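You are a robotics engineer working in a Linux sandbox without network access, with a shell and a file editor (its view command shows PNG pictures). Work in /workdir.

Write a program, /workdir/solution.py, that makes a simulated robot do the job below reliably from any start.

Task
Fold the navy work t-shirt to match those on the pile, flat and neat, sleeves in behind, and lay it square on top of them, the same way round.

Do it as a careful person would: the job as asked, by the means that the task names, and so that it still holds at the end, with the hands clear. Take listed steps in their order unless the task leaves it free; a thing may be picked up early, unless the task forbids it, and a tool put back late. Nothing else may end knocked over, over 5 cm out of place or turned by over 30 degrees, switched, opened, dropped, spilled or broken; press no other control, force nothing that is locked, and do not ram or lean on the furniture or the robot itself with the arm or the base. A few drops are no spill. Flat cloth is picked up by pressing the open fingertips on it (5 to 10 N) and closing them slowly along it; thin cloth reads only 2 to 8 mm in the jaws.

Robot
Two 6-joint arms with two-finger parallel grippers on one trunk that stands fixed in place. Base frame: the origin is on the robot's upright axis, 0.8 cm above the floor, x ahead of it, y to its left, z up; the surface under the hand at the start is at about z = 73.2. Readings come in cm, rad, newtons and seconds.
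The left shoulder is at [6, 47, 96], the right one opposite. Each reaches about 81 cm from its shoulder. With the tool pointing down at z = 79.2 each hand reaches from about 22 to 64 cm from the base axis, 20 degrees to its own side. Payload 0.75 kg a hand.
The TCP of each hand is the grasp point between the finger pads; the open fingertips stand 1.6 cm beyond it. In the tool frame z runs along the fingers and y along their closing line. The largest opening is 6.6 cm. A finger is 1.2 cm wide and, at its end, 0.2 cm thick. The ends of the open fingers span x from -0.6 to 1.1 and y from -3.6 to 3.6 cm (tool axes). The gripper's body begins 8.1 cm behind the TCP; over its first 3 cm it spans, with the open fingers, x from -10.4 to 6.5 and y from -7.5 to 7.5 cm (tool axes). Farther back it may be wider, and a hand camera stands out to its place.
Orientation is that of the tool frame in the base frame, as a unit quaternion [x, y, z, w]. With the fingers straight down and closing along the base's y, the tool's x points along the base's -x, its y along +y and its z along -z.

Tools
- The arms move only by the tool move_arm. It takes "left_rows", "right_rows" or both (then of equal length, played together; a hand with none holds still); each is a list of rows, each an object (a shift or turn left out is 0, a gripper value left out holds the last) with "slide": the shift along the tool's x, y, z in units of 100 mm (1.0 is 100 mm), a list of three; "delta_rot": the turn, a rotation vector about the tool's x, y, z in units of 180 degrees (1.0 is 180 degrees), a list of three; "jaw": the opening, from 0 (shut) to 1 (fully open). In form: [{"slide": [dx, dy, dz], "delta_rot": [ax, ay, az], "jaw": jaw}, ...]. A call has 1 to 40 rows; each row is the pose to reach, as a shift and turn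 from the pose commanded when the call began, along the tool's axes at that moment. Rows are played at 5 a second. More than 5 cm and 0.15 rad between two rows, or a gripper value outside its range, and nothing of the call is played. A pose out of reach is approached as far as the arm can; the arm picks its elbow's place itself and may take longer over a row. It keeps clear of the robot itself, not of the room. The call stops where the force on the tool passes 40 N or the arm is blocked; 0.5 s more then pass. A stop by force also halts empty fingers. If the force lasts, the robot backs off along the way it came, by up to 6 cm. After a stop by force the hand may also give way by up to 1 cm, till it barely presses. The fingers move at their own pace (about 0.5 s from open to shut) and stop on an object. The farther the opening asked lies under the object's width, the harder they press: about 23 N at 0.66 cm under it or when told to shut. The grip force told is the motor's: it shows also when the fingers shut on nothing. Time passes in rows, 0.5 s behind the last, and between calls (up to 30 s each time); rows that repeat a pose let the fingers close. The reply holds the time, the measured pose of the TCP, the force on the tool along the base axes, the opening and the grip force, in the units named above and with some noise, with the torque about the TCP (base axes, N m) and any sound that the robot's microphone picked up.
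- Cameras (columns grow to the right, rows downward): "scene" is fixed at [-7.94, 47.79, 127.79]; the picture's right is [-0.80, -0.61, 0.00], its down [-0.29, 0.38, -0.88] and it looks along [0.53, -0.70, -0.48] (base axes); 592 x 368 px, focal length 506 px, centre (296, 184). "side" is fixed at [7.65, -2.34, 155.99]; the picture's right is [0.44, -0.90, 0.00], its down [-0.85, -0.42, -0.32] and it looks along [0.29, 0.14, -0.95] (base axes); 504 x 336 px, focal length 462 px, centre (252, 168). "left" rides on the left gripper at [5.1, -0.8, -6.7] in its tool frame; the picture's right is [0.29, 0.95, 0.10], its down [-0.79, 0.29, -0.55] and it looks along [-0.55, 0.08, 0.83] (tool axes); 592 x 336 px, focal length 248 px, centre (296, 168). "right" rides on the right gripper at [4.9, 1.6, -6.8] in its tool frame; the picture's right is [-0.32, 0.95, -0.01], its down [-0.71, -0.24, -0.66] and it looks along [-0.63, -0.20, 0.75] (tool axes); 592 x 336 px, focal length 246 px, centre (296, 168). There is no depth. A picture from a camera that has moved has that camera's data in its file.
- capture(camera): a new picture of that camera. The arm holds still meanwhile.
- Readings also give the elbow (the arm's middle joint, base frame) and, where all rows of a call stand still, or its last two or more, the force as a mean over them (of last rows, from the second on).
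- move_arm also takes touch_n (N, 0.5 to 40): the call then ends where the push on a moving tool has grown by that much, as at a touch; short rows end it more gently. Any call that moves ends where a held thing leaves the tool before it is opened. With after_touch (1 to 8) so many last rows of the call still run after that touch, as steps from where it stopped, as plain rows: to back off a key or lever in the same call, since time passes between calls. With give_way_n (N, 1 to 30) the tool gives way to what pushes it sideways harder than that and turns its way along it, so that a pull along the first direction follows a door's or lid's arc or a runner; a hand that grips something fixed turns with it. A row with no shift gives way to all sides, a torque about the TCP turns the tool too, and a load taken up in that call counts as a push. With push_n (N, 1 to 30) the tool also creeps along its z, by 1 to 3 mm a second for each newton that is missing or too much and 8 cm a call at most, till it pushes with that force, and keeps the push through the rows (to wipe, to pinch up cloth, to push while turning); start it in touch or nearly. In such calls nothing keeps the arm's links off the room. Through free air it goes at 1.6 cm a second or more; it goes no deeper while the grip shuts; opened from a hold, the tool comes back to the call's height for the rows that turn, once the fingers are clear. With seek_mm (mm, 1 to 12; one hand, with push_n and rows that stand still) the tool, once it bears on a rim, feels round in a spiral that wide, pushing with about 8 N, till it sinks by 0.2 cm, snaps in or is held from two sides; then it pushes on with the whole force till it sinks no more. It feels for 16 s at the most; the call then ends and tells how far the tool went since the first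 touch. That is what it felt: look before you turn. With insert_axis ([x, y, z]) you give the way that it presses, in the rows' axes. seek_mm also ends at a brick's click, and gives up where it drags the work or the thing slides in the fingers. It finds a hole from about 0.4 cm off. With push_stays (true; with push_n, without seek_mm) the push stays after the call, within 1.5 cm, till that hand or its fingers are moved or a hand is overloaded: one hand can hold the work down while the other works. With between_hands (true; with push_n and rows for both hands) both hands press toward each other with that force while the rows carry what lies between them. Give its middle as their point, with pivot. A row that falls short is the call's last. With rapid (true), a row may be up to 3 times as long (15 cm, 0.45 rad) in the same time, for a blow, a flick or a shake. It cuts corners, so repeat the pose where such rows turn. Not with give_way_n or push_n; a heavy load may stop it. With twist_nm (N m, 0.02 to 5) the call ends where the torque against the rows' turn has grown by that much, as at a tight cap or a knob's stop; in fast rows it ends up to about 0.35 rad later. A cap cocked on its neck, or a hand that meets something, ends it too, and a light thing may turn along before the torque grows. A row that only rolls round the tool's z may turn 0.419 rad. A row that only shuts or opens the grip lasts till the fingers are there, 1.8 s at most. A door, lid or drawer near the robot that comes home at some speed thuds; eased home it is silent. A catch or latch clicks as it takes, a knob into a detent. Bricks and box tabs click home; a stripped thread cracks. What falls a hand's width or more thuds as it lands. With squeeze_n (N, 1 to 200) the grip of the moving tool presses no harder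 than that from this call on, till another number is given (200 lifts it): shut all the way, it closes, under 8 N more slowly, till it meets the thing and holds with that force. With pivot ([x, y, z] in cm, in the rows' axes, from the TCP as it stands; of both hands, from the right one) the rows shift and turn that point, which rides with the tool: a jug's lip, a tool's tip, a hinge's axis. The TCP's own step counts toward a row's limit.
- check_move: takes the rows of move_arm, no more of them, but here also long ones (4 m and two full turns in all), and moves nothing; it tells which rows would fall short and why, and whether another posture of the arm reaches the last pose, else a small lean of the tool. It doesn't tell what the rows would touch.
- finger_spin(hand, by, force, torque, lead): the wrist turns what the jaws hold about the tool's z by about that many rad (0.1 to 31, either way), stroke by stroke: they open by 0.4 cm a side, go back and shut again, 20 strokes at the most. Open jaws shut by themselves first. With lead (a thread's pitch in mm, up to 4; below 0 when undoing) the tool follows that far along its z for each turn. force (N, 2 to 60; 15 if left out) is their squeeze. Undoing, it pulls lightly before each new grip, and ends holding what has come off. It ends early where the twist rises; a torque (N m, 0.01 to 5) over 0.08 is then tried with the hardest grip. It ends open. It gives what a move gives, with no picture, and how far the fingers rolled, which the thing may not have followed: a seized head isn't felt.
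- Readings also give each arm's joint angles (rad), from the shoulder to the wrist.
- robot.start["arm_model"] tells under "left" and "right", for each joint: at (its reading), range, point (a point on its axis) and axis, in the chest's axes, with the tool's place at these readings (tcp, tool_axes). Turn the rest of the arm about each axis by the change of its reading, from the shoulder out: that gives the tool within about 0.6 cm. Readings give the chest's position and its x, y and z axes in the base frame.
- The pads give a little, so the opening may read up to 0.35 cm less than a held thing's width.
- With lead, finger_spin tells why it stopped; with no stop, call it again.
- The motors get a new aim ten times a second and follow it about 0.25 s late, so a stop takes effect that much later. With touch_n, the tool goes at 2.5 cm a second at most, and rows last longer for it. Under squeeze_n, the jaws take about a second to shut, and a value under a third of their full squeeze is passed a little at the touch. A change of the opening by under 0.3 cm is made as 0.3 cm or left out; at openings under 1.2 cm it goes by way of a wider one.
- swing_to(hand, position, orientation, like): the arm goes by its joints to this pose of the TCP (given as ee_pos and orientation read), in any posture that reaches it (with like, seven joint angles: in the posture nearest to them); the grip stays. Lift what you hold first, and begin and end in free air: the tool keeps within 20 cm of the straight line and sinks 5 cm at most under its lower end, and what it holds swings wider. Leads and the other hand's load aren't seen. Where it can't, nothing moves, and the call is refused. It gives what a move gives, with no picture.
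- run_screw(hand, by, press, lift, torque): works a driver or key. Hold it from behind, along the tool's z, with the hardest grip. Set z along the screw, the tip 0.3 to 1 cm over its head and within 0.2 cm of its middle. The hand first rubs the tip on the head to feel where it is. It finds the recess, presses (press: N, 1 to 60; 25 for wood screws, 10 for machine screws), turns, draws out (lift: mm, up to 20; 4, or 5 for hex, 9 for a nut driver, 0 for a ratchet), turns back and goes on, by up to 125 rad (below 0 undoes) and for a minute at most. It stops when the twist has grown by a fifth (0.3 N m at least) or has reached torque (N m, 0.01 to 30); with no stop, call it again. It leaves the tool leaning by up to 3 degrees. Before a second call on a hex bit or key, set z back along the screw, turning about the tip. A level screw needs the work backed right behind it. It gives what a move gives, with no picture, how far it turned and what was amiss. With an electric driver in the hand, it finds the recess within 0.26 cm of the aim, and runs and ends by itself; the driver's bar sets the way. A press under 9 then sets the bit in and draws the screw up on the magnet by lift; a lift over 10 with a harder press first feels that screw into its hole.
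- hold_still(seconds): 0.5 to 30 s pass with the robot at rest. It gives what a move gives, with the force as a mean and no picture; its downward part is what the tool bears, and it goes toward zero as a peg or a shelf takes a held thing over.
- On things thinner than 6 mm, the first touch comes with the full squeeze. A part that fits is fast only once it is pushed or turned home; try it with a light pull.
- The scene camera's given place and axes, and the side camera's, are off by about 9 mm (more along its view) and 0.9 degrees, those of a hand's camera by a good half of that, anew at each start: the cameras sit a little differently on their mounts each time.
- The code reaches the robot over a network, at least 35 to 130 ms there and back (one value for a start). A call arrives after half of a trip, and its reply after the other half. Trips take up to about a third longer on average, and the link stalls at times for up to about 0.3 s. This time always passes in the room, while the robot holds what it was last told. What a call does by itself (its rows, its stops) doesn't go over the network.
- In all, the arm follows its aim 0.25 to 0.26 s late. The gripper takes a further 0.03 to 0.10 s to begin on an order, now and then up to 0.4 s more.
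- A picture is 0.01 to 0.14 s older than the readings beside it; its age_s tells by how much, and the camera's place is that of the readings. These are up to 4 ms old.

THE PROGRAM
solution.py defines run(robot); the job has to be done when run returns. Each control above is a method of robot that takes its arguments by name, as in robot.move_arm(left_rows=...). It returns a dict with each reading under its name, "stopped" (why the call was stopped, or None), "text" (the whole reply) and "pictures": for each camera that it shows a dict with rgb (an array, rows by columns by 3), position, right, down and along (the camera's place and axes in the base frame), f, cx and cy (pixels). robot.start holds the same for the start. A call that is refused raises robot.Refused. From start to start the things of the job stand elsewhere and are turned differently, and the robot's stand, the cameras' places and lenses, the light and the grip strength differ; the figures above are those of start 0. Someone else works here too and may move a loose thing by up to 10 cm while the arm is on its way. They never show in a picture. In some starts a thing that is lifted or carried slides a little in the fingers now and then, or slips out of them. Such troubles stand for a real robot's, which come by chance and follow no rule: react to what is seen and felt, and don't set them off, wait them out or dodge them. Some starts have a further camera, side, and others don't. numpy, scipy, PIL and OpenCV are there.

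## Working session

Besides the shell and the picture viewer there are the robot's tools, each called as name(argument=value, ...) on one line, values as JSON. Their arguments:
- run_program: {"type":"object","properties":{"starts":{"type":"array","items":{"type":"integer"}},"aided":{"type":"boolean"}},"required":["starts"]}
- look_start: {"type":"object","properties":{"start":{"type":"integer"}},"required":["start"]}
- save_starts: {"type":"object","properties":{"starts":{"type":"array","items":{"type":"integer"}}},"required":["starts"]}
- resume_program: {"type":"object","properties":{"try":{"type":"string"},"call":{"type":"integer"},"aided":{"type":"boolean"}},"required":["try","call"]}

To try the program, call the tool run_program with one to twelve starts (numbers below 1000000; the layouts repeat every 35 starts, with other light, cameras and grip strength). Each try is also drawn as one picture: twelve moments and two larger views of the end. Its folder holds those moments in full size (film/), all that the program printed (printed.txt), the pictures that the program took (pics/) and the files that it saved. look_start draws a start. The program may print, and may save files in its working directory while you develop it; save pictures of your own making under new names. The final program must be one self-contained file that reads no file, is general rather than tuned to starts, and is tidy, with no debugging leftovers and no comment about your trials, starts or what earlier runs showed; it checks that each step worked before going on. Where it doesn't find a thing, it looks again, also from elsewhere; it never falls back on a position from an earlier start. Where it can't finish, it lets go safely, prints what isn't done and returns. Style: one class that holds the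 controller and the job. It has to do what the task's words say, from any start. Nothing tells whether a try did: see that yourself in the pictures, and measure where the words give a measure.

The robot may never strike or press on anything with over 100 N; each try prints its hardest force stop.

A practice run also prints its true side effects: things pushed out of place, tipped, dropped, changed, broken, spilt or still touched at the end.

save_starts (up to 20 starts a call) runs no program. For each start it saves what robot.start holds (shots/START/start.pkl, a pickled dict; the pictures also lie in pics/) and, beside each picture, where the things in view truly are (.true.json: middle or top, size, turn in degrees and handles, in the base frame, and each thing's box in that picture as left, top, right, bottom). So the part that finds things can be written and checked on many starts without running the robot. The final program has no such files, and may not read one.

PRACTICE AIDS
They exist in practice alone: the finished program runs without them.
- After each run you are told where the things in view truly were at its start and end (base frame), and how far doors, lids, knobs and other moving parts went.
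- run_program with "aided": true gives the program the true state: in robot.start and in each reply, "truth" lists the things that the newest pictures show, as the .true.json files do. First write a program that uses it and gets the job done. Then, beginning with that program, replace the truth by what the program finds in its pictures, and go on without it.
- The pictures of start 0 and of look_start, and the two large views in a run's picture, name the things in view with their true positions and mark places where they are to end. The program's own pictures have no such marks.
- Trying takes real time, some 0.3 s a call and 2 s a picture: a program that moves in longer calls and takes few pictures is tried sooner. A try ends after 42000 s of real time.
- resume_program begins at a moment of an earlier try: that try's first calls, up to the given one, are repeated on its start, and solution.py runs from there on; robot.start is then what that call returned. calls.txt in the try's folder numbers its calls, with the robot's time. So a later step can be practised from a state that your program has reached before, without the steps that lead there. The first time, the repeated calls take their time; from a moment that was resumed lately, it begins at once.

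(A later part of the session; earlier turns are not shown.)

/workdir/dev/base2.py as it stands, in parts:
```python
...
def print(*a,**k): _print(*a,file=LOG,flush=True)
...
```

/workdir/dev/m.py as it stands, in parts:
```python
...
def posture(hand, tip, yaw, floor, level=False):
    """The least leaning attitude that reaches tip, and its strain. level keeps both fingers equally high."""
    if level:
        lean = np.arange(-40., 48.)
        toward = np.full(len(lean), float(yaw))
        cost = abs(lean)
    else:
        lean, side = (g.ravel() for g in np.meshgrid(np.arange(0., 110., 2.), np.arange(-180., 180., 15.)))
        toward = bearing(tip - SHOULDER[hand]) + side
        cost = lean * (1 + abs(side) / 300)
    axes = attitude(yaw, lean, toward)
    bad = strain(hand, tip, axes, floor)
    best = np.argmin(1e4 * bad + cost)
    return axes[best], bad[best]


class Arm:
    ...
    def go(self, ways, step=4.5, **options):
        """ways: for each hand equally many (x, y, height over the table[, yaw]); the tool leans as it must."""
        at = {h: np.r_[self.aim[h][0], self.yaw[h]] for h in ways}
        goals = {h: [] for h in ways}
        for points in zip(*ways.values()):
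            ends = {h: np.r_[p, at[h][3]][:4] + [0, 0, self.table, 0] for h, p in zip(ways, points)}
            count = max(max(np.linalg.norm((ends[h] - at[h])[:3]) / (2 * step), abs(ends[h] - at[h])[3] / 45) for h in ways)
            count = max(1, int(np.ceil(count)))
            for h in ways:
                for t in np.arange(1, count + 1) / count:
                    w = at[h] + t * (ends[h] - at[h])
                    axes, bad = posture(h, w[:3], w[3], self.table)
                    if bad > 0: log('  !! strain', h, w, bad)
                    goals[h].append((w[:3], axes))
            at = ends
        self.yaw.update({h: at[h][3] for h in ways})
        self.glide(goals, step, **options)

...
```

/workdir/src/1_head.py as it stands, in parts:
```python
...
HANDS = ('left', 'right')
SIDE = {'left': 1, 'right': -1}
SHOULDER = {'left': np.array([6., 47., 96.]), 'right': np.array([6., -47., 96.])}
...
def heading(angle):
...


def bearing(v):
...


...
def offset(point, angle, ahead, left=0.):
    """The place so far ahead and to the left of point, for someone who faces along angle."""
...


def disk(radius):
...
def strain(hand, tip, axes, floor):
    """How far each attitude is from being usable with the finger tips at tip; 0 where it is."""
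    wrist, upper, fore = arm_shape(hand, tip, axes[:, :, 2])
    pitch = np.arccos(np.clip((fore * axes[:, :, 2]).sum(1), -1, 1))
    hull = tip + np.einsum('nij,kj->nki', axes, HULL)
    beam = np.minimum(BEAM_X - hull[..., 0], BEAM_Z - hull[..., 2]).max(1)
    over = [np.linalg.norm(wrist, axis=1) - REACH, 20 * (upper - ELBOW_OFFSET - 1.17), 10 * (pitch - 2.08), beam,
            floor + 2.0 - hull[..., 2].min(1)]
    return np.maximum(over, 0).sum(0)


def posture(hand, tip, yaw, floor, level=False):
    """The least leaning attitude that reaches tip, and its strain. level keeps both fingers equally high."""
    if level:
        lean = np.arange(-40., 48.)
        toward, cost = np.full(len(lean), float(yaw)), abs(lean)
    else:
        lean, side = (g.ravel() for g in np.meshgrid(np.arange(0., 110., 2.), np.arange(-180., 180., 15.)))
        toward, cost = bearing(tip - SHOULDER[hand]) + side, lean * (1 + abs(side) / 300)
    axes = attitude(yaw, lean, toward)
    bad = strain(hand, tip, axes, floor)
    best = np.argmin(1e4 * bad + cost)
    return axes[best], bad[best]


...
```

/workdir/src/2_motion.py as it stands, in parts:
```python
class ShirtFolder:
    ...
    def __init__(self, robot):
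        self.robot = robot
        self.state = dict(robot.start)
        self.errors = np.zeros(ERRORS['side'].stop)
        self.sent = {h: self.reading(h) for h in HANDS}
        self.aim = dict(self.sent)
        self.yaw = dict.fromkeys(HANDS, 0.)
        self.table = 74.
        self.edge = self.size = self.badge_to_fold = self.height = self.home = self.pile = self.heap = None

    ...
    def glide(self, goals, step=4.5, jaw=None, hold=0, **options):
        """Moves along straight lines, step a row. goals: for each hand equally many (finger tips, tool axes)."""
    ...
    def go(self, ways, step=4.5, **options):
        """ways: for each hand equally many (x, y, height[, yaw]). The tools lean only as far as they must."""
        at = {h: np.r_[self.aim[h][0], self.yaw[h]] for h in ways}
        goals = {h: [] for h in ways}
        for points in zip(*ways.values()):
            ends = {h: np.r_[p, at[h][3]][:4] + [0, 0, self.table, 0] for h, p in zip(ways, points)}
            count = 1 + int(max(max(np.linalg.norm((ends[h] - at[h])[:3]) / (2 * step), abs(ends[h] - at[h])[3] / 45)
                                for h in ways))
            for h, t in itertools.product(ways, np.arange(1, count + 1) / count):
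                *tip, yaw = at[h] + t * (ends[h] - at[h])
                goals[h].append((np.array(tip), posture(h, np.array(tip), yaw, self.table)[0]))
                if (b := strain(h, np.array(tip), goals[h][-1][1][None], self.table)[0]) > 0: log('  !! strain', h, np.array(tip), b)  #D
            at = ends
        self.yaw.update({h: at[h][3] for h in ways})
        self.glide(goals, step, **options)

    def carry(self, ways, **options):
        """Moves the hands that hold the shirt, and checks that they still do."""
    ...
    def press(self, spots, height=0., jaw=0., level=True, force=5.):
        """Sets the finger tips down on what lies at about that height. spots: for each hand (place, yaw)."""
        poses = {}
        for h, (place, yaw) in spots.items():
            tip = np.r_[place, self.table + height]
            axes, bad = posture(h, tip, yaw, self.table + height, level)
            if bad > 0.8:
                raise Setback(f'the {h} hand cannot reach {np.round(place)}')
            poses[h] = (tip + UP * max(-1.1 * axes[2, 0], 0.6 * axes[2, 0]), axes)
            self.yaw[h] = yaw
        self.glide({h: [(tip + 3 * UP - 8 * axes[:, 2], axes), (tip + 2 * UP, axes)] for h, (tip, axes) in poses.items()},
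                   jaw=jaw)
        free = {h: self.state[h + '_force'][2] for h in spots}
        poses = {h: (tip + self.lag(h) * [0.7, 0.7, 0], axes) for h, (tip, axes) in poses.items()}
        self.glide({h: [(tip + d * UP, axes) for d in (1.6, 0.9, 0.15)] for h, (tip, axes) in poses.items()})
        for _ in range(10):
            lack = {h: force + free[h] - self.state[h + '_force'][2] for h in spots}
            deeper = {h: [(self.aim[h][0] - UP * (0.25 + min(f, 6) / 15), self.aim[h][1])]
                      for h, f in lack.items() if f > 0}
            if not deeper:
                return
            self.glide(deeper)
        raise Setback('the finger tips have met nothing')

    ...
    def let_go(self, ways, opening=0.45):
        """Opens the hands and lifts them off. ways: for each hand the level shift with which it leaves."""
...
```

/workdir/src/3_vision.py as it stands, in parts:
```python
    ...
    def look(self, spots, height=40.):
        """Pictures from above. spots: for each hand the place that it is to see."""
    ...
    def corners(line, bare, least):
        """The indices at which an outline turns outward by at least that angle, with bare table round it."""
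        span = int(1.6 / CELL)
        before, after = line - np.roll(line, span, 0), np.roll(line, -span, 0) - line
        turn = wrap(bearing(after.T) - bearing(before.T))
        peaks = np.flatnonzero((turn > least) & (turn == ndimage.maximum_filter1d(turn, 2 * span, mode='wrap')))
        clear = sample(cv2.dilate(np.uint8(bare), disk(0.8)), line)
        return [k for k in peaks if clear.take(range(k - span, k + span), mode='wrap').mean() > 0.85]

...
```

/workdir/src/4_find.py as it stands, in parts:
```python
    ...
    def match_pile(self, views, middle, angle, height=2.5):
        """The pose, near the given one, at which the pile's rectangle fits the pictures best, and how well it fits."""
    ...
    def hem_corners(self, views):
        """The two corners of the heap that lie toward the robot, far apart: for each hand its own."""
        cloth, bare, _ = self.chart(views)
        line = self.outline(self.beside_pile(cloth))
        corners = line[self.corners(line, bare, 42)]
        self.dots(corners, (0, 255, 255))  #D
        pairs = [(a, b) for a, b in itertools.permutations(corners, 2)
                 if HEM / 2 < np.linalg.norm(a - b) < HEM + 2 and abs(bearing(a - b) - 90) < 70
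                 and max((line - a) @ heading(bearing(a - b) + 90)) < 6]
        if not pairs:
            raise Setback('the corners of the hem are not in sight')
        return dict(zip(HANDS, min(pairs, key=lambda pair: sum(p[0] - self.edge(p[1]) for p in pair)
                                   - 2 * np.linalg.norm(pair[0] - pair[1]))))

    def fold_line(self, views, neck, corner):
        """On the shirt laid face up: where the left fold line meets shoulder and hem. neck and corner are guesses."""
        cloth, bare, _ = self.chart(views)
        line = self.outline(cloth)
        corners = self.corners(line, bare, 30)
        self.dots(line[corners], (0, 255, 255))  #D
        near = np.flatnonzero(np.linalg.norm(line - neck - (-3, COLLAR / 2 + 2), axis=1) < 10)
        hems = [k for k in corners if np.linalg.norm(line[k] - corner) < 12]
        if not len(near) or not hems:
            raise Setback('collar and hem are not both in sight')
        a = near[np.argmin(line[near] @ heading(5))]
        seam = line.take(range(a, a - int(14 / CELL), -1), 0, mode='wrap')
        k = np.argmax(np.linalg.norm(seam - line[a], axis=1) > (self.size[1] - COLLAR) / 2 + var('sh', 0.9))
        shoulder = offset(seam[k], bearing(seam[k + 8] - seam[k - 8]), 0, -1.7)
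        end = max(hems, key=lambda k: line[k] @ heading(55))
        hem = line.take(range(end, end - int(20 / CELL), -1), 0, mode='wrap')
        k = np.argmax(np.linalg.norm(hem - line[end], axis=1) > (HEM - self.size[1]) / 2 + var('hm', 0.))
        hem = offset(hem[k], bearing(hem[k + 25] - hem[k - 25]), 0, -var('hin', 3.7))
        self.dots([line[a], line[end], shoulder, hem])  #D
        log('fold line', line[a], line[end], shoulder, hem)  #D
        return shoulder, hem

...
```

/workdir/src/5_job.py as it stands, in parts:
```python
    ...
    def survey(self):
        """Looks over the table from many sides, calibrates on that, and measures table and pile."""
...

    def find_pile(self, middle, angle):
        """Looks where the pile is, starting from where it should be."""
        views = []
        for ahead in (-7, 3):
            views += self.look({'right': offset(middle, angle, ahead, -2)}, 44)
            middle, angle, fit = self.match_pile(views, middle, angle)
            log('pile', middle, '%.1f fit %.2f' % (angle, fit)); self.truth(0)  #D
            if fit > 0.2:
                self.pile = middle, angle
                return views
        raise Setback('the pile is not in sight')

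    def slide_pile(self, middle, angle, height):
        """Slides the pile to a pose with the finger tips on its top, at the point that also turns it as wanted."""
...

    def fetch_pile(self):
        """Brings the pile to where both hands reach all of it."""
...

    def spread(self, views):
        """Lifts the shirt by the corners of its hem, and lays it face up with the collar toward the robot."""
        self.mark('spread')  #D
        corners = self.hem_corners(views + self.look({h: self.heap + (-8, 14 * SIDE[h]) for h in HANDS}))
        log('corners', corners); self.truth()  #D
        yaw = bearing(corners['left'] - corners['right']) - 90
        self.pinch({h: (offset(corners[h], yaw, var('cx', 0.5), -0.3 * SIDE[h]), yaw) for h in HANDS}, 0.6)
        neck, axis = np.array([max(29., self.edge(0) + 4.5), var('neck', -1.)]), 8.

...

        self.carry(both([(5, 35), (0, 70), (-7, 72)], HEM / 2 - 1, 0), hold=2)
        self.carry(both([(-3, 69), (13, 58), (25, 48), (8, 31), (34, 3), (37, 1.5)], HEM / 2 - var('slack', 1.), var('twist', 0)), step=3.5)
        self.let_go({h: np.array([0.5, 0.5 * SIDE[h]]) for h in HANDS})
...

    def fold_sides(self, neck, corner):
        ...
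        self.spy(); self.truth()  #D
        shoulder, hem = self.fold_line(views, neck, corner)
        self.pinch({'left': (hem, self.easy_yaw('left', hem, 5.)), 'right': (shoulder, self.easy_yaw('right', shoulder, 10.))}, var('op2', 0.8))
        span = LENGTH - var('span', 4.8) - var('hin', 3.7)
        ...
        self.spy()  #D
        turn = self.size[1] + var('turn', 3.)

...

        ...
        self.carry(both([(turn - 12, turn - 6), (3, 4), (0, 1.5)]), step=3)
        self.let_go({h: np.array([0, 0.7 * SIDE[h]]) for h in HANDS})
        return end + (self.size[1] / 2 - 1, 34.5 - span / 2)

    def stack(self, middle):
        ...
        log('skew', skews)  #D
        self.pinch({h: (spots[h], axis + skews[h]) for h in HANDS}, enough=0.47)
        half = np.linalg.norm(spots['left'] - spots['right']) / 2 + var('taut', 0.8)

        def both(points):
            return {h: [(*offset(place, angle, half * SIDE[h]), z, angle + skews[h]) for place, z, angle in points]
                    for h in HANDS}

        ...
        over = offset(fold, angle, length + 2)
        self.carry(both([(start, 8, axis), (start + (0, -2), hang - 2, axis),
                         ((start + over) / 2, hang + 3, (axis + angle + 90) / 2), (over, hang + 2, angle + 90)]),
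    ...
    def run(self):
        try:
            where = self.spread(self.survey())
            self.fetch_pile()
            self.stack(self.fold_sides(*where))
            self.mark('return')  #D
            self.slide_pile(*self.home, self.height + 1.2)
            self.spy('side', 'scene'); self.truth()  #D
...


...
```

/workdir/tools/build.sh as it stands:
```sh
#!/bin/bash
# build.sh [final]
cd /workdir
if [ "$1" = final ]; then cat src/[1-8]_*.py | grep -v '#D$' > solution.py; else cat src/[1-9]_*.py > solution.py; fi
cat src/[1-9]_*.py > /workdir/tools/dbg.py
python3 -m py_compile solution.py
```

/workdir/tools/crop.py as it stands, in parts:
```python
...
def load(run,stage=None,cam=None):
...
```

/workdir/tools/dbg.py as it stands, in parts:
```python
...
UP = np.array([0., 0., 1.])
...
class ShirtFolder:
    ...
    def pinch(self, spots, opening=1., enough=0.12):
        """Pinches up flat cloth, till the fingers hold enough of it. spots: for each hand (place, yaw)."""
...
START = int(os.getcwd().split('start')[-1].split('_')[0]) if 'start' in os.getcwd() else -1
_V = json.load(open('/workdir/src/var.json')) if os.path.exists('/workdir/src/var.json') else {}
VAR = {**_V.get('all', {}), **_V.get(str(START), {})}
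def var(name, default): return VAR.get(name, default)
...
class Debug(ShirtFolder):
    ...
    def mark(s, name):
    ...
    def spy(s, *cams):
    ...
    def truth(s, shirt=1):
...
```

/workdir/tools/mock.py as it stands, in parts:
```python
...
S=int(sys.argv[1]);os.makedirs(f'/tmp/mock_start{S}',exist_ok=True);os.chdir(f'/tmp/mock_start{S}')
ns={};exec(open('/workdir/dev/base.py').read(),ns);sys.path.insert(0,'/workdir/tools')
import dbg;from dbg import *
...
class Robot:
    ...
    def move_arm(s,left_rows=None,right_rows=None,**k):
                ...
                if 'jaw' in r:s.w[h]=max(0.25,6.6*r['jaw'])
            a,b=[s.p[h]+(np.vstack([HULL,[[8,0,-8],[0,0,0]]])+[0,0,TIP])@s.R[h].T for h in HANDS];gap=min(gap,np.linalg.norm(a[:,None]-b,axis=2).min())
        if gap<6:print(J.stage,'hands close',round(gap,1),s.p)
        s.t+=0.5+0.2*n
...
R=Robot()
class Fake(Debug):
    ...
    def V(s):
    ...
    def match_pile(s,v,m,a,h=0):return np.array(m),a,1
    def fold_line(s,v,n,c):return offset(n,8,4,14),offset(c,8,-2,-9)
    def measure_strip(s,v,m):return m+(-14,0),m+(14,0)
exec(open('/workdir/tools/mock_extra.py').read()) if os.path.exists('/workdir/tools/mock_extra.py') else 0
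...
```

View /workdir/view/a.png

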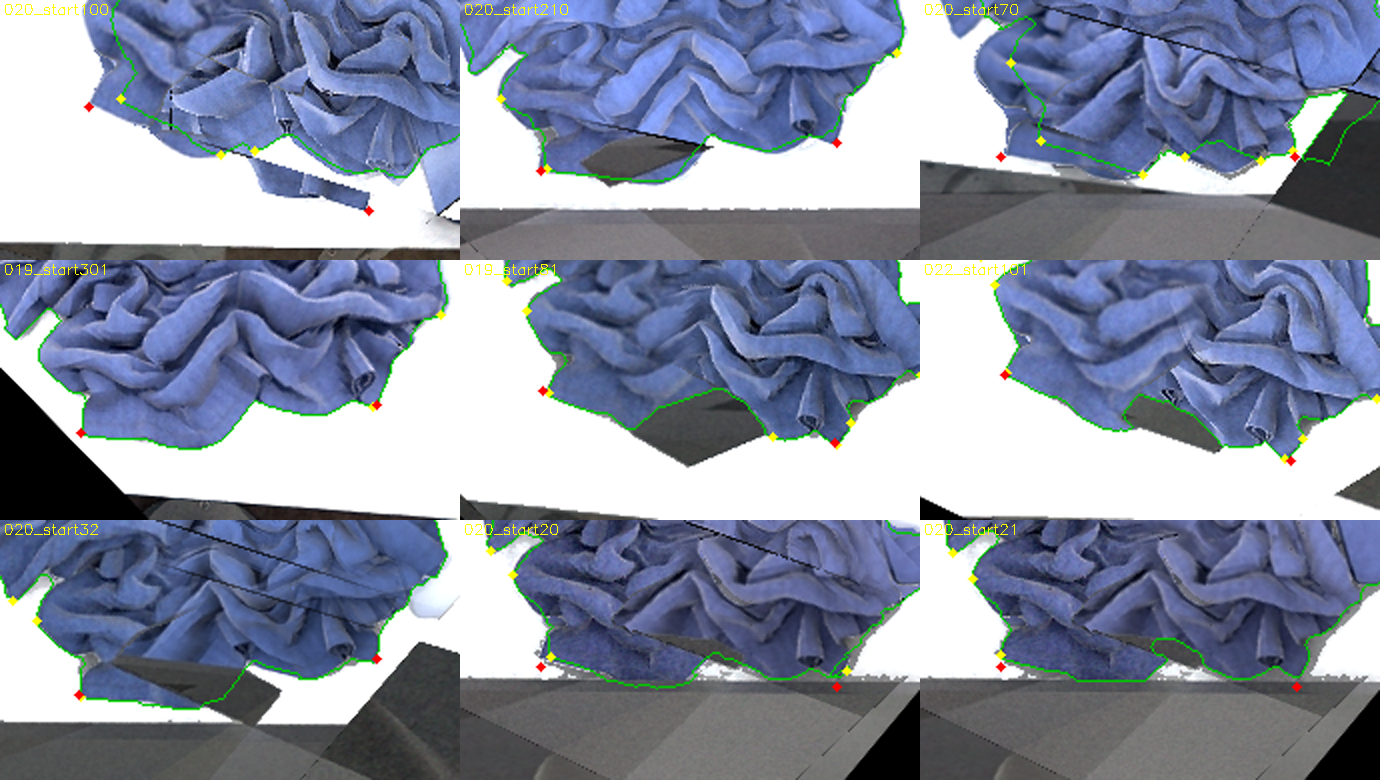

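```bash
cd /workdir && cat > tools/ed.py <<'E'
def sub(f,*pairs):
    p='/workdir/src/'+f;s=open(p).read()
    for a,b in zip(pairs[::2],pairs[1::2]):
        assert s.count(a)==1,(f,a,s.count(a));s=s.replace(a,b)
    open(p,'w').write(s)
def put(f,start,end,text):
    p='/workdir/src/'+f;s=open(p).read();a=s.index(start);b=s.index(end,a+1) if end else len(s)
    open(p,'w').write(s[:a]+text+s[b:])
E
python3 - <<'E'
import sys;sys.path.insert(0,'/workdir/tools')
from ed import *
sub('4_find.py','''sum(p[0] - self.edge(p[1]) for p in pair)
                                   - 2 * np.linalg.norm(pair[0] - pair[1]))))''','''sum(p[0] - self.edge(p[1]) for p in pair)
                                   - 0.7 * np.linalg.norm(pair[0] - pair[1]))))''')
sub('3_vision.py','disk(0.8)), line)','disk(1.4)), line)')
sub('1_head.py','def posture(hand, tip, yaw, floor, level=False):','def posture(hand, tip, yaw, floor, level=False, tilt=0.):',
'''        toward, cost = bearing(tip - SHOULDER[hand]) + side, lean * (1 + abs(side) / 300)
''','''        toward = bearing(tip - SHOULDER[hand]) + side
        cost = np.linalg.norm((lean * heading(toward)).T - tilt * heading(yaw), axis=1) * (1 + abs(side) / 300)
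''','''        self.yaw = dict.fromkeys(HANDS, 0.)
''','''        self.yaw, self.tilt = dict.fromkeys(HANDS, 0.), dict.fromkeys(HANDS, 0.)
''')
sub('2_motion.py','np.r_[self.aim[h][0], self.yaw[h]] for','np.r_[self.aim[h][0], self.yaw[h], self.tilt[h]] for',
'np.r_[p, at[h][3]][:4] + [0, 0, self.table, 0]','np.r_[p, (at[h][3], 0)[len(p) - 3:]] + [0, 0, self.table, 0, 0]',
'*tip, yaw = at','*tip, yaw, tilt = at','posture(h, np.array(tip), yaw, self.table)[0]','posture(h, np.array(tip), yaw, self.table, tilt=tilt)[0]',
'''        self.yaw.update({h: at[h][3] for h in ways})
''','''        for h in ways:
            self.yaw[h], self.tilt[h] = at[h][3:]
''')
put('5_job.py','    def fetch_pile','    def spread','''    def push_pile(self, middle, angle):
        """Pushes the pile to a pose with open fingers against its side, at the point that also turns it as wanted."""
        for _ in range(var('pushes', 1)):
            at, yaw = self.pile
            shift, turn = middle - at, angle - yaw
            if np.linalg.norm(shift) < 3 and abs(turn) < 10:
                return
            way = yaw + np.copysign(90, shift @ heading(yaw + turn / 2 + 90))
            ahead, left = shift @ heading(way + turn / 2), shift @ heading(way + turn / 2 + 90)
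            back = self.size[1] / 2
            lever = np.clip(-(var('C2', 200) * np.radians(turn) + back * left) / (ahead + 0.5), -11, 11)
            points = [(0, 6, 16), (0, 6, 2), *((t, 0, 2) for t in np.linspace(0, 1, 5)), (1, 6, 3), (1, 7, 16)]
            self.go({'right': [(*offset(at + t * shift, way + t * turn, -back - gap, lever), z, way + t * turn, var('ptilt', 0) * t)
                               for t, gap, z in points]}, step=3, jaw=1)
            self.find_pile(middle, angle, 5)

    def fetch_pile(self, pin):
        """Brings the pile to where both hands reach all of it, while the left hand keeps the shirt in its place."""
        self.mark('fetch')  #D
        if var('pin', 1):
            self.go({'right': [(36, -22, 28)]})
            self.press({'left': (pin, -30.)}, level=False)
        self.slide_pile(np.array(var('dock', (47., -20.))), var('dyaw', 18.), self.height)
        if var('pin', 1):
            self.go({'left': [(*pin, 12)]})

''')
sub('5_job.py','def find_pile(self, middle, angle):','def find_pile(self, middle, angle, height=2.5):','self.match_pile(views, middle, angle)','self.match_pile(views, middle, angle, height)',
'''        corners = self.hem_corners(views + self.look({h: self.heap + (-8, 14 * SIDE[h]) for h in HANDS}))
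''','''        close = self.look({h: self.heap + (-8, 14 * SIDE[h]) for h in HANDS})
        try:
            corners = self.hem_corners(close)
        except Setback:
            corners = self.hem_corners(views + close)
''',"var('cx', 0.5), -0.3 * SIDE[h])","max(var('cx', 0.6), 20.3 - corners[h][0]), -0.4 * SIDE[h])","var('twist', 0)","var('twist', 80)",
'''        shoulder, hem = self.fold_line(views, neck, corner)
''','''        tip, shoulder, hem = self.fold_line(views, neck, corner)
        self.fetch_pile((tip + shoulder) / 2 + (2, -1))
        self.mark('sides')  #D
        hem = self.fold_line(self.look({'left': corner + (-8, -6), 'right': neck + (4, 4)}), neck, corner)[2]
        self.spy(); self.truth()  #D
''')
put('5_job.py',"        turn = self.size[1] + var('turn', 3.)","        self.let_go({h: np.array([0, 0.7",'''        turn = {'left': self.size[1] + var('tl', 0.), 'right': self.size[1] + var('tr', 2.5)}

        def both(points):
            return {h: [(*offset(end, 0, ahead + k * turn[h], SIDE[h] * span / 2), z + k * turn[h] + rise[h])
                        for k, ahead, z in points] for h in HANDS}

        self.carry(both([(0, 4, 52), (1, 4, -5), (1, -7, -0.5), (1, -12, -6), (0, 3, 4), (0, 0, 1.5)]), step=3.2)
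''')
sub('4_find.py','        return shoulder, hem','        return line[a], shoulder, hem')
sub('5_job.py',"z, angle + skews[h]) for place, z, angle in points]","z, angle + skews[h], -SIDE[h] * var('tilt', 0) * np.clip((z - 8) / 15, 0, 1)) for place, z, angle in points]",
"(start + (0, -2), hang - 2, axis),","(start, 23, axis), (start + (0, -2), hang + 2, axis),",
"            self.slide_pile(*self.home, self.height + 1.2)","            self.go({'left': [(34, 30, 30, 0)]})\n            self.push_pile(*self.home)")
import json
S=[5,3,26,9,30,28,21,2,1,7,10,23];V={'all':dict(mid=13)}
for i,s in enumerate(S):
    V[str(s)]=dict([dict(tl=-0.3,tr=2.5,hm=1.7),dict(tl=-2.8,tr=1.7,hm=3,sh=0.4)][i%2],inset=[1.5,3.5][i//2%2],tilt=[45,70,0][i//4],pin=int(i%3>0),hin=3.0)
json.dump(V,open('/workdir/src/var.json','w'))
E
sed -i 's/def fold_line(s,v,n,c):return /def fold_line(s,v,n,c):return offset(n,8,-3,7),/' tools/mock.py; tools/build.sh && for s in 5 28 2; do python3 tools/mock.py $s; done 2>&1 | cut -c1-200 | head -70
```

```text
fetch limit right [ 64.  -37.2  90.8] None 60.646935270480256
Traceback (most recent call last):
  File "/workdir/tools/mock.py", line 61, in <module>
    J=Fake(R);J.run();print('done t=',round(R.t,1));os.system("grep -E '!!|===|TROU' log.txt | head -40")
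              ~~~~~^^
  File "/workdir/tools/dbg.py", line 704, in run
    self.stack(self.fold_sides(*where))
               ~~~~~~~~~~~~~~~^^^^^^^^
  File "/workdir/tools/dbg.py", line 641, in fold_sides
    shoulder, hem = self.fold_line(views, neck, corner)
    ^^^^^^^^^^^^^
ValueError: too many values to unpack (expected 2)
Traceback (most recent call last):
  File "/workdir/tools/mock.py", line 61, in <module>
    J=Fake(R);J.run();print('done t=',round(R.t,1));os.system("grep -E '!!|===|TROU' log.txt | head -40")
              ~~~~~^^
  File "/workdir/tools/dbg.py", line 704, in run
    self.stack(self.fold_sides(*where))
               ~~~~~~~~~~~~~~~^^^^^^^^
  File "/workdir/tools/dbg.py", line 641, in fold_sides
    shoulder, hem = self.fold_line(views, neck, corner)
    ^^^^^^^^^^^^^
ValueError: too many values to unpack (expected 2)
Traceback (most recent call last):
  File "/workdir/tools/mock.py", line 61, in <module>
    J=Fake(R);J.run();print('done t=',round(R.t,1));os.system("grep -E '!!|===|TROU' log.txt | head -40")
              ~~~~~^^
  File "/workdir/tools/dbg.py", line 704, in run
    self.stack(self.fold_sides(*where))
               ~~~~~~~~~~~~~~~^^^^^^^^
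  File "/workdir/tools/dbg.py", line 641, in fold_sides
    shoulder, hem = self.fold_line(views, neck, corner)
    ^^^^^^^^^^^^^
ValueError: too many values to unpack (expected 2)Traceback (most recent call last):
  File "<stdin>", line 7, in <module>
  File "/workdir/tools/ed.py", line 4, in sub
    assert s.count(a)==1,(f,a,s.count(a));s=s.replace(a,b)
           ^^^^^^^^^^^^^
AssertionError: ('1_head.py', '        self.yaw = dict.fromkeys(HANDS, 0.)\n', 0)
```

```bash
cd /workdir && python3 - <<'E'
import sys;sys.path.insert(0,'/workdir/tools')
from ed import *
sub('1_head.py','def posture(hand, tip, yaw, floor, level=False):','def posture(hand, tip, yaw, floor, level=False, tilt=0.):',
'''        toward, cost = bearing(tip - SHOULDER[hand]) + side, lean * (1 + abs(side) / 300)
''','''        toward = bearing(tip - SHOULDER[hand]) + side
        cost = np.linalg.norm((lean * heading(toward)).T - tilt * heading(yaw), axis=1) * (1 + abs(side) / 300)
''')
sub('2_motion.py','''        self.yaw = dict.fromkeys(HANDS, 0.)
''','''        self.yaw, self.tilt = dict.fromkeys(HANDS, 0.), dict.fromkeys(HANDS, 0.)
''','np.r_[self.aim[h][0], self.yaw[h]] for','np.r_[self.aim[h][0], self.yaw[h], self.tilt[h]] for',
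'np.r_[p, at[h][3]][:4] + [0, 0, self.table, 0]','np.r_[p, (at[h][3], 0)[len(p) - 3:]] + [0, 0, self.table, 0, 0]',
'*tip, yaw = at','*tip, yaw, tilt = at','posture(h, np.array(tip), yaw, self.table)[0]','posture(h, np.array(tip), yaw, self.table, tilt=tilt)[0]',
'''        self.yaw.update({h: at[h][3] for h in ways})
''','''        for h in ways:
            self.yaw[h], self.tilt[h] = at[h][3:]
''')
put('5_job.py','    def fetch_pile','    def spread','''    def push_pile(self, middle, angle):
        """Pushes the pile to a pose with open fingers against its side, at the point that also turns it as wanted."""
        for _ in range(var('pushes', 1)):
            at, yaw = self.pile
            shift, turn = middle - at, angle - yaw
            if np.linalg.norm(shift) < 3 and abs(turn) < 10:
                return
            way = yaw + np.copysign(90, shift @ heading(yaw + turn / 2 + 90))
            ahead, left = shift @ heading(way + turn / 2), shift @ heading(way + turn / 2 + 90)
            back = self.size[1] / 2
            lever = np.clip(-(var('C2', 200) * np.radians(turn) + back * left) / (ahead + 0.5), -11, 11)
            points = [(0, 6, 16), (0, 6, 2), *((t, 0, 2) for t in np.linspace(0, 1, 5)), (1, 6, 3), (1, 7, 16)]
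            self.go({'right': [(*offset(at + t * shift, way + t * turn, -back - gap, lever), z, way + t * turn, var('ptilt', 0) * t)
                               for t, gap, z in points]}, step=3, jaw=1)
            self.find_pile(middle, angle, 5)

    def fetch_pile(self, pin):
        """Brings the pile to where both hands reach all of it, while the left hand keeps the shirt in its place."""
        self.mark('fetch')  #D
        if var('pin', 1):
            self.go({'right': [(36, -22, 28)]})
            self.press({'left': (pin, -30.)}, level=False)
        self.slide_pile(np.array(var('dock', (47., -20.))), var('dyaw', 18.), self.height)
        if var('pin', 1):
            self.go({'left': [(*pin, 12)]})

''')
sub('5_job.py','def find_pile(self, middle, angle):','def find_pile(self, middle, angle, height=2.5):','self.match_pile(views, middle, angle)','self.match_pile(views, middle, angle, height)',
'''        corners = self.hem_corners(views + self.look({h: self.heap + (-8, 14 * SIDE[h]) for h in HANDS}))
''','''        close = self.look({h: self.heap + (-8, 14 * SIDE[h]) for h in HANDS})
        try:
            corners = self.hem_corners(close)
        except Setback:
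            corners = self.hem_corners(views + close)
''',"var('cx', 0.5), -0.3 * SIDE[h])","max(var('cx', 0.6), 20.3 - corners[h][0]), -0.4 * SIDE[h])","var('twist', 0)","var('twist', 80)",
'''        shoulder, hem = self.fold_line(views, neck, corner)
''','''        tip, shoulder, hem = self.fold_line(views, neck, corner)
        self.fetch_pile((tip + shoulder) / 2 + (2, -1))
        self.mark('sides')  #D
        hem = self.fold_line(self.look({'left': corner + (-8, -6), 'right': neck + (4, 4)}), neck, corner)[2]
        self.spy(); self.truth()  #D
''','''            where = self.spread(self.survey())
            self.fetch_pile()
''','''            where = self.spread(self.survey())
''')
put('5_job.py',"        turn = self.size[1] + var('turn', 3.)","        self.let_go({h: np.array([0, 0.7",'''        turn = {'left': self.size[1] + var('tl', 0.), 'right': self.size[1] + var('tr', 2.5)}

        def both(points):
            return {h: [(*offset(end, 0, ahead + k * turn[h], SIDE[h] * span / 2), z + k * turn[h] + rise[h])
                        for k, ahead, z in points] for h in HANDS}

        self.carry(both([(0, 4, 52), (1, 4, -5), (1, -7, -0.5), (1, -12, -6), (0, 3, 4), (0, 0, 1.5)]), step=3.2)
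''')
sub('4_find.py','        return shoulder, hem','        return line[a], shoulder, hem')
sub('5_job.py',"z, angle + skews[h]) for place, z, angle in points]","z, angle + skews[h], -SIDE[h] * var('tilt', 0) * np.clip((z - 8) / 15, 0, 1)) for place, z, angle in points]",
"(start + (0, -2), hang - 2, axis),","(start, 23, axis), (start + (0, -2), hang + 2, axis),",
"            self.slide_pile(*self.home, self.height + 1.2)","            self.go({'left': [(34, 30, 30, 0)]})\n            self.push_pile(*self.home)")
import json
S=[5,3,26,9,30,28,21,2,1,7,10,23];V={'all':dict(mid=13)}
for i,s in enumerate(S):
    V[str(s)]=dict([dict(tl=-0.3,tr=2.5,hm=1.7),dict(tl=-2.8,tr=1.7,hm=3,sh=0.4)][i%2],inset=[1.5,3.5][i//2%2],tilt=[45,70,0][i//4],pin=int(i%3>0),hin=3.0)
json.dump(V,open('/workdir/src/var.json','w'))
E
tools/build.sh && for s in 5 28 2 23 9; do python3 tools/mock.py $s; done 2>&1 | grep -v === | cut -c1-200 | head -70
```

```text
fetch limit right [ 64.  -37.2  90.8] None 60.64693527048023
stack hands close 5.6 {'left': array([ 61.7 ,   1.56, 115.88]), 'right': array([ 66.92, -25.32, 116.29])}
done t= 149.7
stack jump right [ 39.   -1.2 117.7] [ 1.04  0.09  0.    1.51 -0.52  0.39  0.62] [0.95 0.06 0.   1.55 0.   0.32 0.11]
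stack jump right [ 41.1  -4.  117.9] [0.95 0.06 0.   1.55 0.   0.32 0.11] [ 0.82  0.04  0.    1.57  0.55  0.37 -0.52]
stack hands close 5.9 {'left': array([ 62.32,   2.57, 116.94]), 'right': array([ 66.02, -24.52, 117.46])}
done t= 160.5
stack jump right [ 42.4  -3.8 118.2] [ 0.96  0.08  0.    1.5  -0.35  0.37  0.34] [ 0.83  0.06  0.    1.52  0.35  0.37 -0.36]
stack hands close 3.3 {'left': array([ 62.05,   3.79, 117.53]), 'right': array([ 60.42, -19.06, 117.71])}
stack hands close 6.0 {'left': array([ 27.89, -13.97,  83.42]), 'right': array([ 34.94, -35.64,  83.5 ])}
stack hands close 6.0 {'left': array([ 25.23, -13.51,  93.4 ]), 'right': array([ 33.03, -37.52,  93.5 ])}
done t= 163.7
stack hands close 3.2 {'left': array([ 61.99,  -1.97, 116.86]), 'right': array([ 68.8 , -24.68, 117.54])}
stack hands close 6.0 {'left': array([ 28.03, -13.92,  83.42]), 'right': array([ 35.09, -35.59,  83.5 ])}
stack hands close 6.0 {'left': array([ 25.38, -13.47,  93.4 ]), 'right': array([ 33.18, -37.48,  93.5 ])}
done t= 157.7
stack hands close 2.8 {'left': array([ 62.27,  -1.2 , 115.47]), 'right': array([ 68.2 , -24.49, 116.22])}
done t= 149.9
```

```bash
cd /workdir && python3 - <<'E'
import sys;sys.path.insert(0,'/workdir/tools')
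from ed import *
sub('2_motion.py','''        poses = {}
        for h, (place, yaw) in spots.items():''','''        poses, ways = {}, {}
        for h, (place, yaw) in spots.items():''',
'''            poses[h] = (tip + UP * max(-1.1 * axes[2, 0], 0.6 * axes[2, 0]), axes)
            self.yaw[h] = yaw
        self.glide({h: [(tip + 3 * UP - 8 * axes[:, 2], axes), (tip + 2 * UP, axes)] for h, (tip, axes) in poses.items()},
                   jaw=jaw)
''','''            tip += UP * max(-1.1 * axes[2, 0], 0.6 * axes[2, 0])
            above = tip + 3 * UP - 8 * axes[:, 2]
            poses[h], self.yaw[h] = (tip, axes), yaw
            ways[h] = [(above, posture(h, above, yaw, self.table, level)[0]), (tip + 2 * UP, axes)]
        self.glide(ways, jaw=jaw)
''')
import json
V=json.load(open('/workdir/src/var.json'))
for k,v in V.items():
    if 'tilt' in v: v['tilt']={45:40,70:60,0:15}[v['tilt']]
json.dump(V,open('/workdir/src/var.json','w'))
E
tools/build.sh && for s in 5 28 2 23; do python3 tools/mock.py $s; done 2>&1 | grep -v === | cut -c1-200 | head -70
```

```text
stack hands close 5.2 {'left': array([56.71, 13.03, 77.32]), 'right': array([31.49, 12.69, 77.55])}
stack hands close 5.6 {'left': array([ 61.61,   0.15, 115.67]), 'right': array([ 69.49, -26.89, 116.19])}
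done t= 148.5
stack hands close 5.9 {'left': array([ 62.45,   3.32, 116.95]), 'right': array([ 64.7 , -23.64, 117.5 ])}
done t= 160.3
stack hands close 5.8 {'left': array([54.01, 13.  , 78.42]), 'right': array([32.43, 12.72, 78.76])}
stack hands close 3.3 {'left': array([ 62.2,   0.1, 117.3]), 'right': array([ 66.28, -23.27, 117.7 ])}
stack hands close 6.0 {'left': array([ 27.89, -13.97,  83.42]), 'right': array([ 34.94, -35.64,  83.5 ])}
stack hands close 6.0 {'left': array([ 25.23, -13.51,  93.4 ]), 'right': array([ 33.03, -37.52,  93.5 ])}
done t= 162.1
stack hands close 6.0 {'left': array([54.9 , 13.01, 78.45]), 'right': array([33.32, 12.7 , 78.75])}
stack hands close 3.2 {'left': array([ 61.99,  -1.97, 116.86]), 'right': array([ 68.8 , -24.68, 117.54])}
stack hands close 6.0 {'left': array([ 28.03, -13.92,  83.42]), 'right': array([ 35.09, -35.59,  83.5 ])}
stack hands close 6.0 {'left': array([ 25.38, -13.47,  93.4 ]), 'right': array([ 33.18, -37.48,  93.5 ])}
done t= 158.9
```

```bash
cd /workdir && python3 - <<'E'
p='/workdir/tools/mock.py';s=open(p).read()
s=s.replace("gap=min(gap,np.linalg.norm(a[:,None]-b,axis=2).min())","g=np.linalg.norm(a[:,None]-b,axis=2)\n            if g.min()<gap: gap=g.min();where=(i,n,np.unravel_index(g.argmin(),g.shape)[0].item(),np.unravel_index(g.argmin(),g.shape)[1].item(),*[(s.p[h].round(),s.R[h][:,2].round(1)) for h in HANDS])").replace("round(gap,1),s.p)","round(gap,1),str(where).replace('array',''))").replace("m+(-14,0),m+(14,0)","m+(-13,-3),m+(12,-3)").replace('gap<6','gap<4')
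open(p,'w').write(s)
E
for s in 5 9 21 2 10 23; do echo $s; python3 tools/mock.py $s; done 2>&1 | grep -v === | cut -c1-200 | head -70
```

```text
5
stack hands close 2.1 (6, 12, 12, 4, (([49., 14., 94.]), ([ 0.,  0., -1.])), (([31., -1., 93.]), ([ 0.1,  0. , -1. ])))
done t= 147.9
9
stack hands close 0.9 (6, 12, 12, 4, (([48., 14., 94.]), ([ 0.,  0., -1.])), (([33., -1., 93.]), ([ 0.1,  0. , -1. ])))
stack jump left [ 62.5  -3.4 115.3] [0.69 0.77 0.   0.69 0.67 0.19 1.73] [ 0.73  0.81  0.    0.66 -0.    0.1   2.4 ]
stack hands close 2.5 (3, 40, 12, 0, (([54., 10., 83.]), ([ 0.1, -0.1, -1. ])), (([34., 10., 83.]), ([ 0.1,  0.2, -1. ])))
stack jump left [ 62.3  -3.4 114.4] [ 0.73  0.81  0.    0.66 -0.    0.1   2.4 ] [0.7  0.8  0.   0.68 0.8  0.16 1.69]
done t= 149.0
21
stack hands close 0.9 (6, 12, 12, 4, (([48., 14., 94.]), ([ 0.,  0., -1.])), (([33., -1., 93.]), ([ 0.1,  0. , -1. ])))
stack hands close 2.4 (3, 40, 12, 0, (([54., 10., 83.]), ([ 0.1, -0. , -1. ])), (([34., 10., 83.]), ([ 0.1,  0.2, -1. ])))
stack jump left [ 62.7  -3.3 115.7] [0.7  0.79 0.   0.66 0.57 0.17 1.84] [ 0.73  0.82  0.    0.63 -0.    0.12  2.4 ]
stack jump left [ 62.5  -3.3 114.8] [ 0.73  0.82  0.    0.63 -0.    0.12  2.4 ] [0.7  0.81 0.   0.66 0.8  0.17 1.69]
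done t= 153.9
2
stack hands close 2.3 (7, 13, 12, 4, (([48., 14., 94.]), ([-0.,  0., -1.])), (([31., -1., 94.]), ([ 0.2,  0. , -1. ])))
stack hands close 3.0 (3, 40, 12, 0, (([53., 10., 84.]), ([ 0.1, -0. , -1. ])), (([33., 10., 84.]), ([ 0.1,  0.2, -1. ])))
stack jump left [ 62.6  -3.3 116.9] [0.7  0.79 0.   0.67 0.81 0.1  1.59] [0.73 0.82 0.   0.64 0.   0.04 2.4 ]
stack jump left [ 62.4  -3.3 115.9] [0.73 0.82 0.   0.64 0.   0.04 2.4 ] [0.7  0.81 0.   0.67 1.13 0.13 1.37]
done t= 161.9
10
stack hands close 0.9 (6, 12, 12, 4, (([48., 14., 93.]), ([ 0.,  0., -1.])), (([33., -1., 93.]), ([ 0.1,  0. , -1. ])))
stack hands close 2.5 (3, 40, 12, 0, (([54., 10., 83.]), ([ 0.1, -0.1, -1. ])), (([34., 10., 83.]), ([ 0.1,  0.2, -1. ])))
done t= 154.7
23
stack hands close 2.5 (7, 13, 13, 4, (([49., 14., 94.]), ([ 0.,  0., -1.])), (([32., -1., 94.]), ([ 0.2,  0. , -1. ])))
stack hands close 2.0 (11, 38, 13, 2, (([ 53.,  10., 106.]), ([ 0.3, -0.3, -0.9])), (([ 34.,   9., 105.]), ([ 0.3,  0.4, -0.9])))
done t= 157.4
```

```bash
cd /workdir && python3 - <<'E'
import sys;sys.path.insert(0,'/workdir/tools')
from ed import *
sub('1_head.py','10 * (pitch - 2.08), beam,\n            floor','10 * (pitch - 2.08),\n            0.4 - pitch, beam, floor')
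sub('5_job.py',"np.clip((z - 8) / 15, 0, 1))","np.clip((z - 8) / 15, 0, 1) - 15 * SIDE[h])",
"        self.pinch({h: (spots[h], axis + skews[h]) for h in HANDS}, enough=0.47)","        self.go({'left': [(*spots['left'], 18, axis)]})\n        self.pinch({h: (spots[h], axis + skews[h]) for h in HANDS}, enough=0.47)")
import json
V=json.load(open('/workdir/src/var.json'))
for k,v in V.items():
    if 'tilt' in v: v['tilt']-=15
json.dump(V,open('/workdir/src/var.json','w'));print(V)
E
tools/build.sh; for s in 9 21 2 10 23; do echo $s; python3 tools/mock.py $s; done 2>&1 | grep -v === | cut -c1-200 | head -70
```

```text
{'all': {'mid': 13}, '5': {'tl': -0.3, 'tr': 2.5, 'hm': 1.7, 'inset': 1.5, 'tilt': 25, 'pin': 0, 'hin': 3.0}, '3': {'tl': -2.8, 'tr': 1.7, 'hm': 3, 'sh': 0.4, 'inset': 1.5, 'tilt': 25, 'pin': 1, 'hin': 3.0}, '26': {'tl': -0.3, 'tr': 2.5, 'hm': 1.7, 'inset': 3.5, 'tilt': 25, 'pin': 1, 'hin': 3.0}, '9': {'tl': -2.8, 'tr': 1.7, 'hm': 3, 'sh': 0.4, 'inset': 3.5, 'tilt': 25, 'pin': 0, 'hin': 3.0}, '30': {'tl': -0.3, 'tr': 2.5, 'hm': 1.7, 'inset': 1.5, 'tilt': 45, 'pin': 1, 'hin': 3.0}, '28': {'tl': -2.8, 'tr': 1.7, 'hm': 3, 'sh': 0.4, 'inset': 1.5, 'tilt': 45, 'pin': 1, 'hin': 3.0}, '21': {'tl': -0.3, 'tr': 2.5, 'hm': 1.7, 'inset': 3.5, 'tilt': 45, 'pin': 0, 'hin': 3.0}, '2': {'tl': -2.8, 'tr': 1.7, 'hm': 3, 'sh': 0.4, 'inset': 3.5, 'tilt': 45, 'pin': 1, 'hin': 3.0}, '1': {'tl': -0.3, 'tr': 2.5, 'hm': 1.7, 'inset': 1.5, 'tilt': 0, 'pin': 1, 'hin': 3.0}, '7': {'tl': -2.8, 'tr': 1.7, 'hm': 3, 'sh': 0.4, 'inset': 1.5, 'tilt': 0, 'pin': 0, 'hin': 3.0}, '10': {'tl': -0.3, 'tr': 2.5, 'hm': 1.7, 'inset': 3.5, 'tilt': 0, 'pin': 1, 'hin': 3.0}, '23': {'tl': -2.8, 'tr': 1.7, 'hm': 3, 'sh': 0.4, 'inset': 3.5, 'tilt': 0, 'pin': 1, 'hin': 3.0}}
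9
stack hands close 3.2 (1, 40, 13, 0, (([54., 10., 83.]), ([ 0.1, -0.1, -1. ])), (([34., 10., 83.]), ([ 0.3,  0.1, -0.9])))
done t= 151.4
21
  !! strain left [ 63.87  -4.37 115.74] 0.02053503487628916
stack hands close 3.3 (1, 40, 13, 0, (([54., 10., 83.]), ([ 0.1, -0. , -1. ])), (([34., 10., 83.]), ([ 0.3,  0.1, -0.9])))
done t= 155.8
2
  !! strain left [ 63.8   -4.39 117.  ] 0.07337960428633333
stack jump left [ 62.4  -2.2 116.8] [0.65 0.75 0.   0.77 1.72 0.22 0.69] [0.68 0.78 0.   0.78 2.36 0.21 0.05]
stack hands close 3.9 (1, 40, 13, 0, (([53., 10., 84.]), ([ 0.1, -0. , -1. ])), (([33., 10., 84.]), ([ 0.3,  0.1, -0.9])))
stack limit left [ 62.7  -3.4 116.5] [ 0.73  0.87  0.    0.71  3.14  0.33 -0.74] 58.60071035474097
stack limit left [ 62.7  -3.4 116.5] [ 0.73  0.87  0.    0.71  3.14  0.33 -0.74] 58.60071035474097
stack limit left [ 62.7  -3.4 116.5] [ 0.73  0.87  0.    0.71  3.14  0.33 -0.74] 58.60071035474097
stack limit left [ 62.7  -3.4 116.5] [ 0.73  0.87  0.    0.71  3.14  0.33 -0.74] 58.60071035474097
done t= 163.4
10
stack jump left [ 62.3  -1.9 115.4] [0.67 0.74 0.   0.73 0.74 0.23 1.59] [0.66 0.76 0.   0.75 1.3  0.23 1.13]
stack hands close 3.0 (2, 40, 13, 0, (([53., 10., 85.]), ([ 0.1, -0.1, -1. ])), (([34., 10., 85.]), ([ 0.3,  0.1, -0.9])))
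stack jump left [ 59.5  -4.3 110.8] [0.69 0.76 0.   0.85 1.39 0.24 1.2 ] [0.72 0.74 0.   0.83 0.73 0.25 1.82]
done t= 158.3
23
  !! strain left [ 63.66  -4.44 116.7 ] 0.0591553941404655
stack jump left [ 62.3  -1.9 116.6] [0.64 0.74 0.   0.75 1.4  0.28 1.02] [0.67 0.76 0.   0.79 2.09 0.21 0.32]
stack jump left [ 62.4  -2.7 116.4] [0.67 0.76 0.   0.79 2.09 0.21 0.32] [ 0.7   0.8   0.    0.79  2.77  0.25 -0.37]
stack limit left [ 62.5  -3.4 116.2] [ 0.73  0.87  0.    0.73  3.14  0.34 -0.74] 58.45309177418662
stack limit left [ 62.5  -3.4 116.2] [ 0.73  0.87  0.    0.73  3.14  0.34 -0.74] 58.45309177418662
stack limit left [ 62.5  -3.4 116.2] [ 0.73  0.87  0.    0.73  3.14  0.34 -0.74] 58.45309177418662
stack limit left [ 62.5  -3.4 116.2] [ 0.73  0.87  0.    0.73  3.14  0.34 -0.74] 58.45309177418662
stack hands close 2.0 (9, 39, 13, 2, (([ 53.,  10., 106.]), ([ 0.3, -0.3, -0.9])), (([ 34.,   9., 105.]), ([ 0.3,  0.4, -0.9])))
done t= 160.5
```

```bash
cd /workdir && python3 - <<'E'
import sys;sys.path.insert(0,'/workdir/tools')
from ed import *
sub('1_head.py','10 * (pitch - 2.08),\n            0.4 - pitch, beam, floor','10 * (pitch - 2.08), beam,\n            floor')
sub('5_job.py',"-SIDE[h] * var('tilt', 0) * np.clip((z - 8) / 15, 0, 1) - 15 * SIDE[h])","(h == 'right') * var('tilt', 0) * np.clip((z - 8) / 15, 0, 1) - 15 * SIDE[h])","(47., -20.)","(46.5, -18.5)")
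E
tools/build.sh; for s in 9 21 2 10 23; do echo $s; python3 tools/mock.py $s; done 2>&1 | grep -v === | cut -c1-200 | head -70
```

```text
9
stack hands close 3.2 (1, 37, 13, 0, (([54., 10., 83.]), ([ 0.1, -0.1, -1. ])), (([34., 10., 83.]), ([ 0.3,  0.1, -0.9])))
done t= 149.5
21
stack hands close 3.3 (1, 39, 13, 0, (([54., 10., 83.]), ([ 0.1, -0. , -1. ])), (([34., 10., 83.]), ([ 0.3,  0.1, -0.9])))
done t= 154.7
2
stack hands close 3.9 (1, 40, 13, 0, (([53., 10., 84.]), ([ 0.1, -0. , -1. ])), (([33., 10., 84.]), ([ 0.3,  0.1, -0.9])))
done t= 161.5
10
stack hands close 3.0 (2, 37, 13, 0, (([53., 10., 85.]), ([ 0.1, -0.1, -1. ])), (([34., 10., 85.]), ([ 0.3,  0.1, -0.9])))
done t= 156.2
23
stack hands close 2.0 (9, 35, 13, 2, (([ 53.,  10., 106.]), ([ 0.3, -0.3, -0.9])), (([ 34.,   9., 105.]), ([ 0.3,  0.4, -0.9])))
done t= 158.3
```

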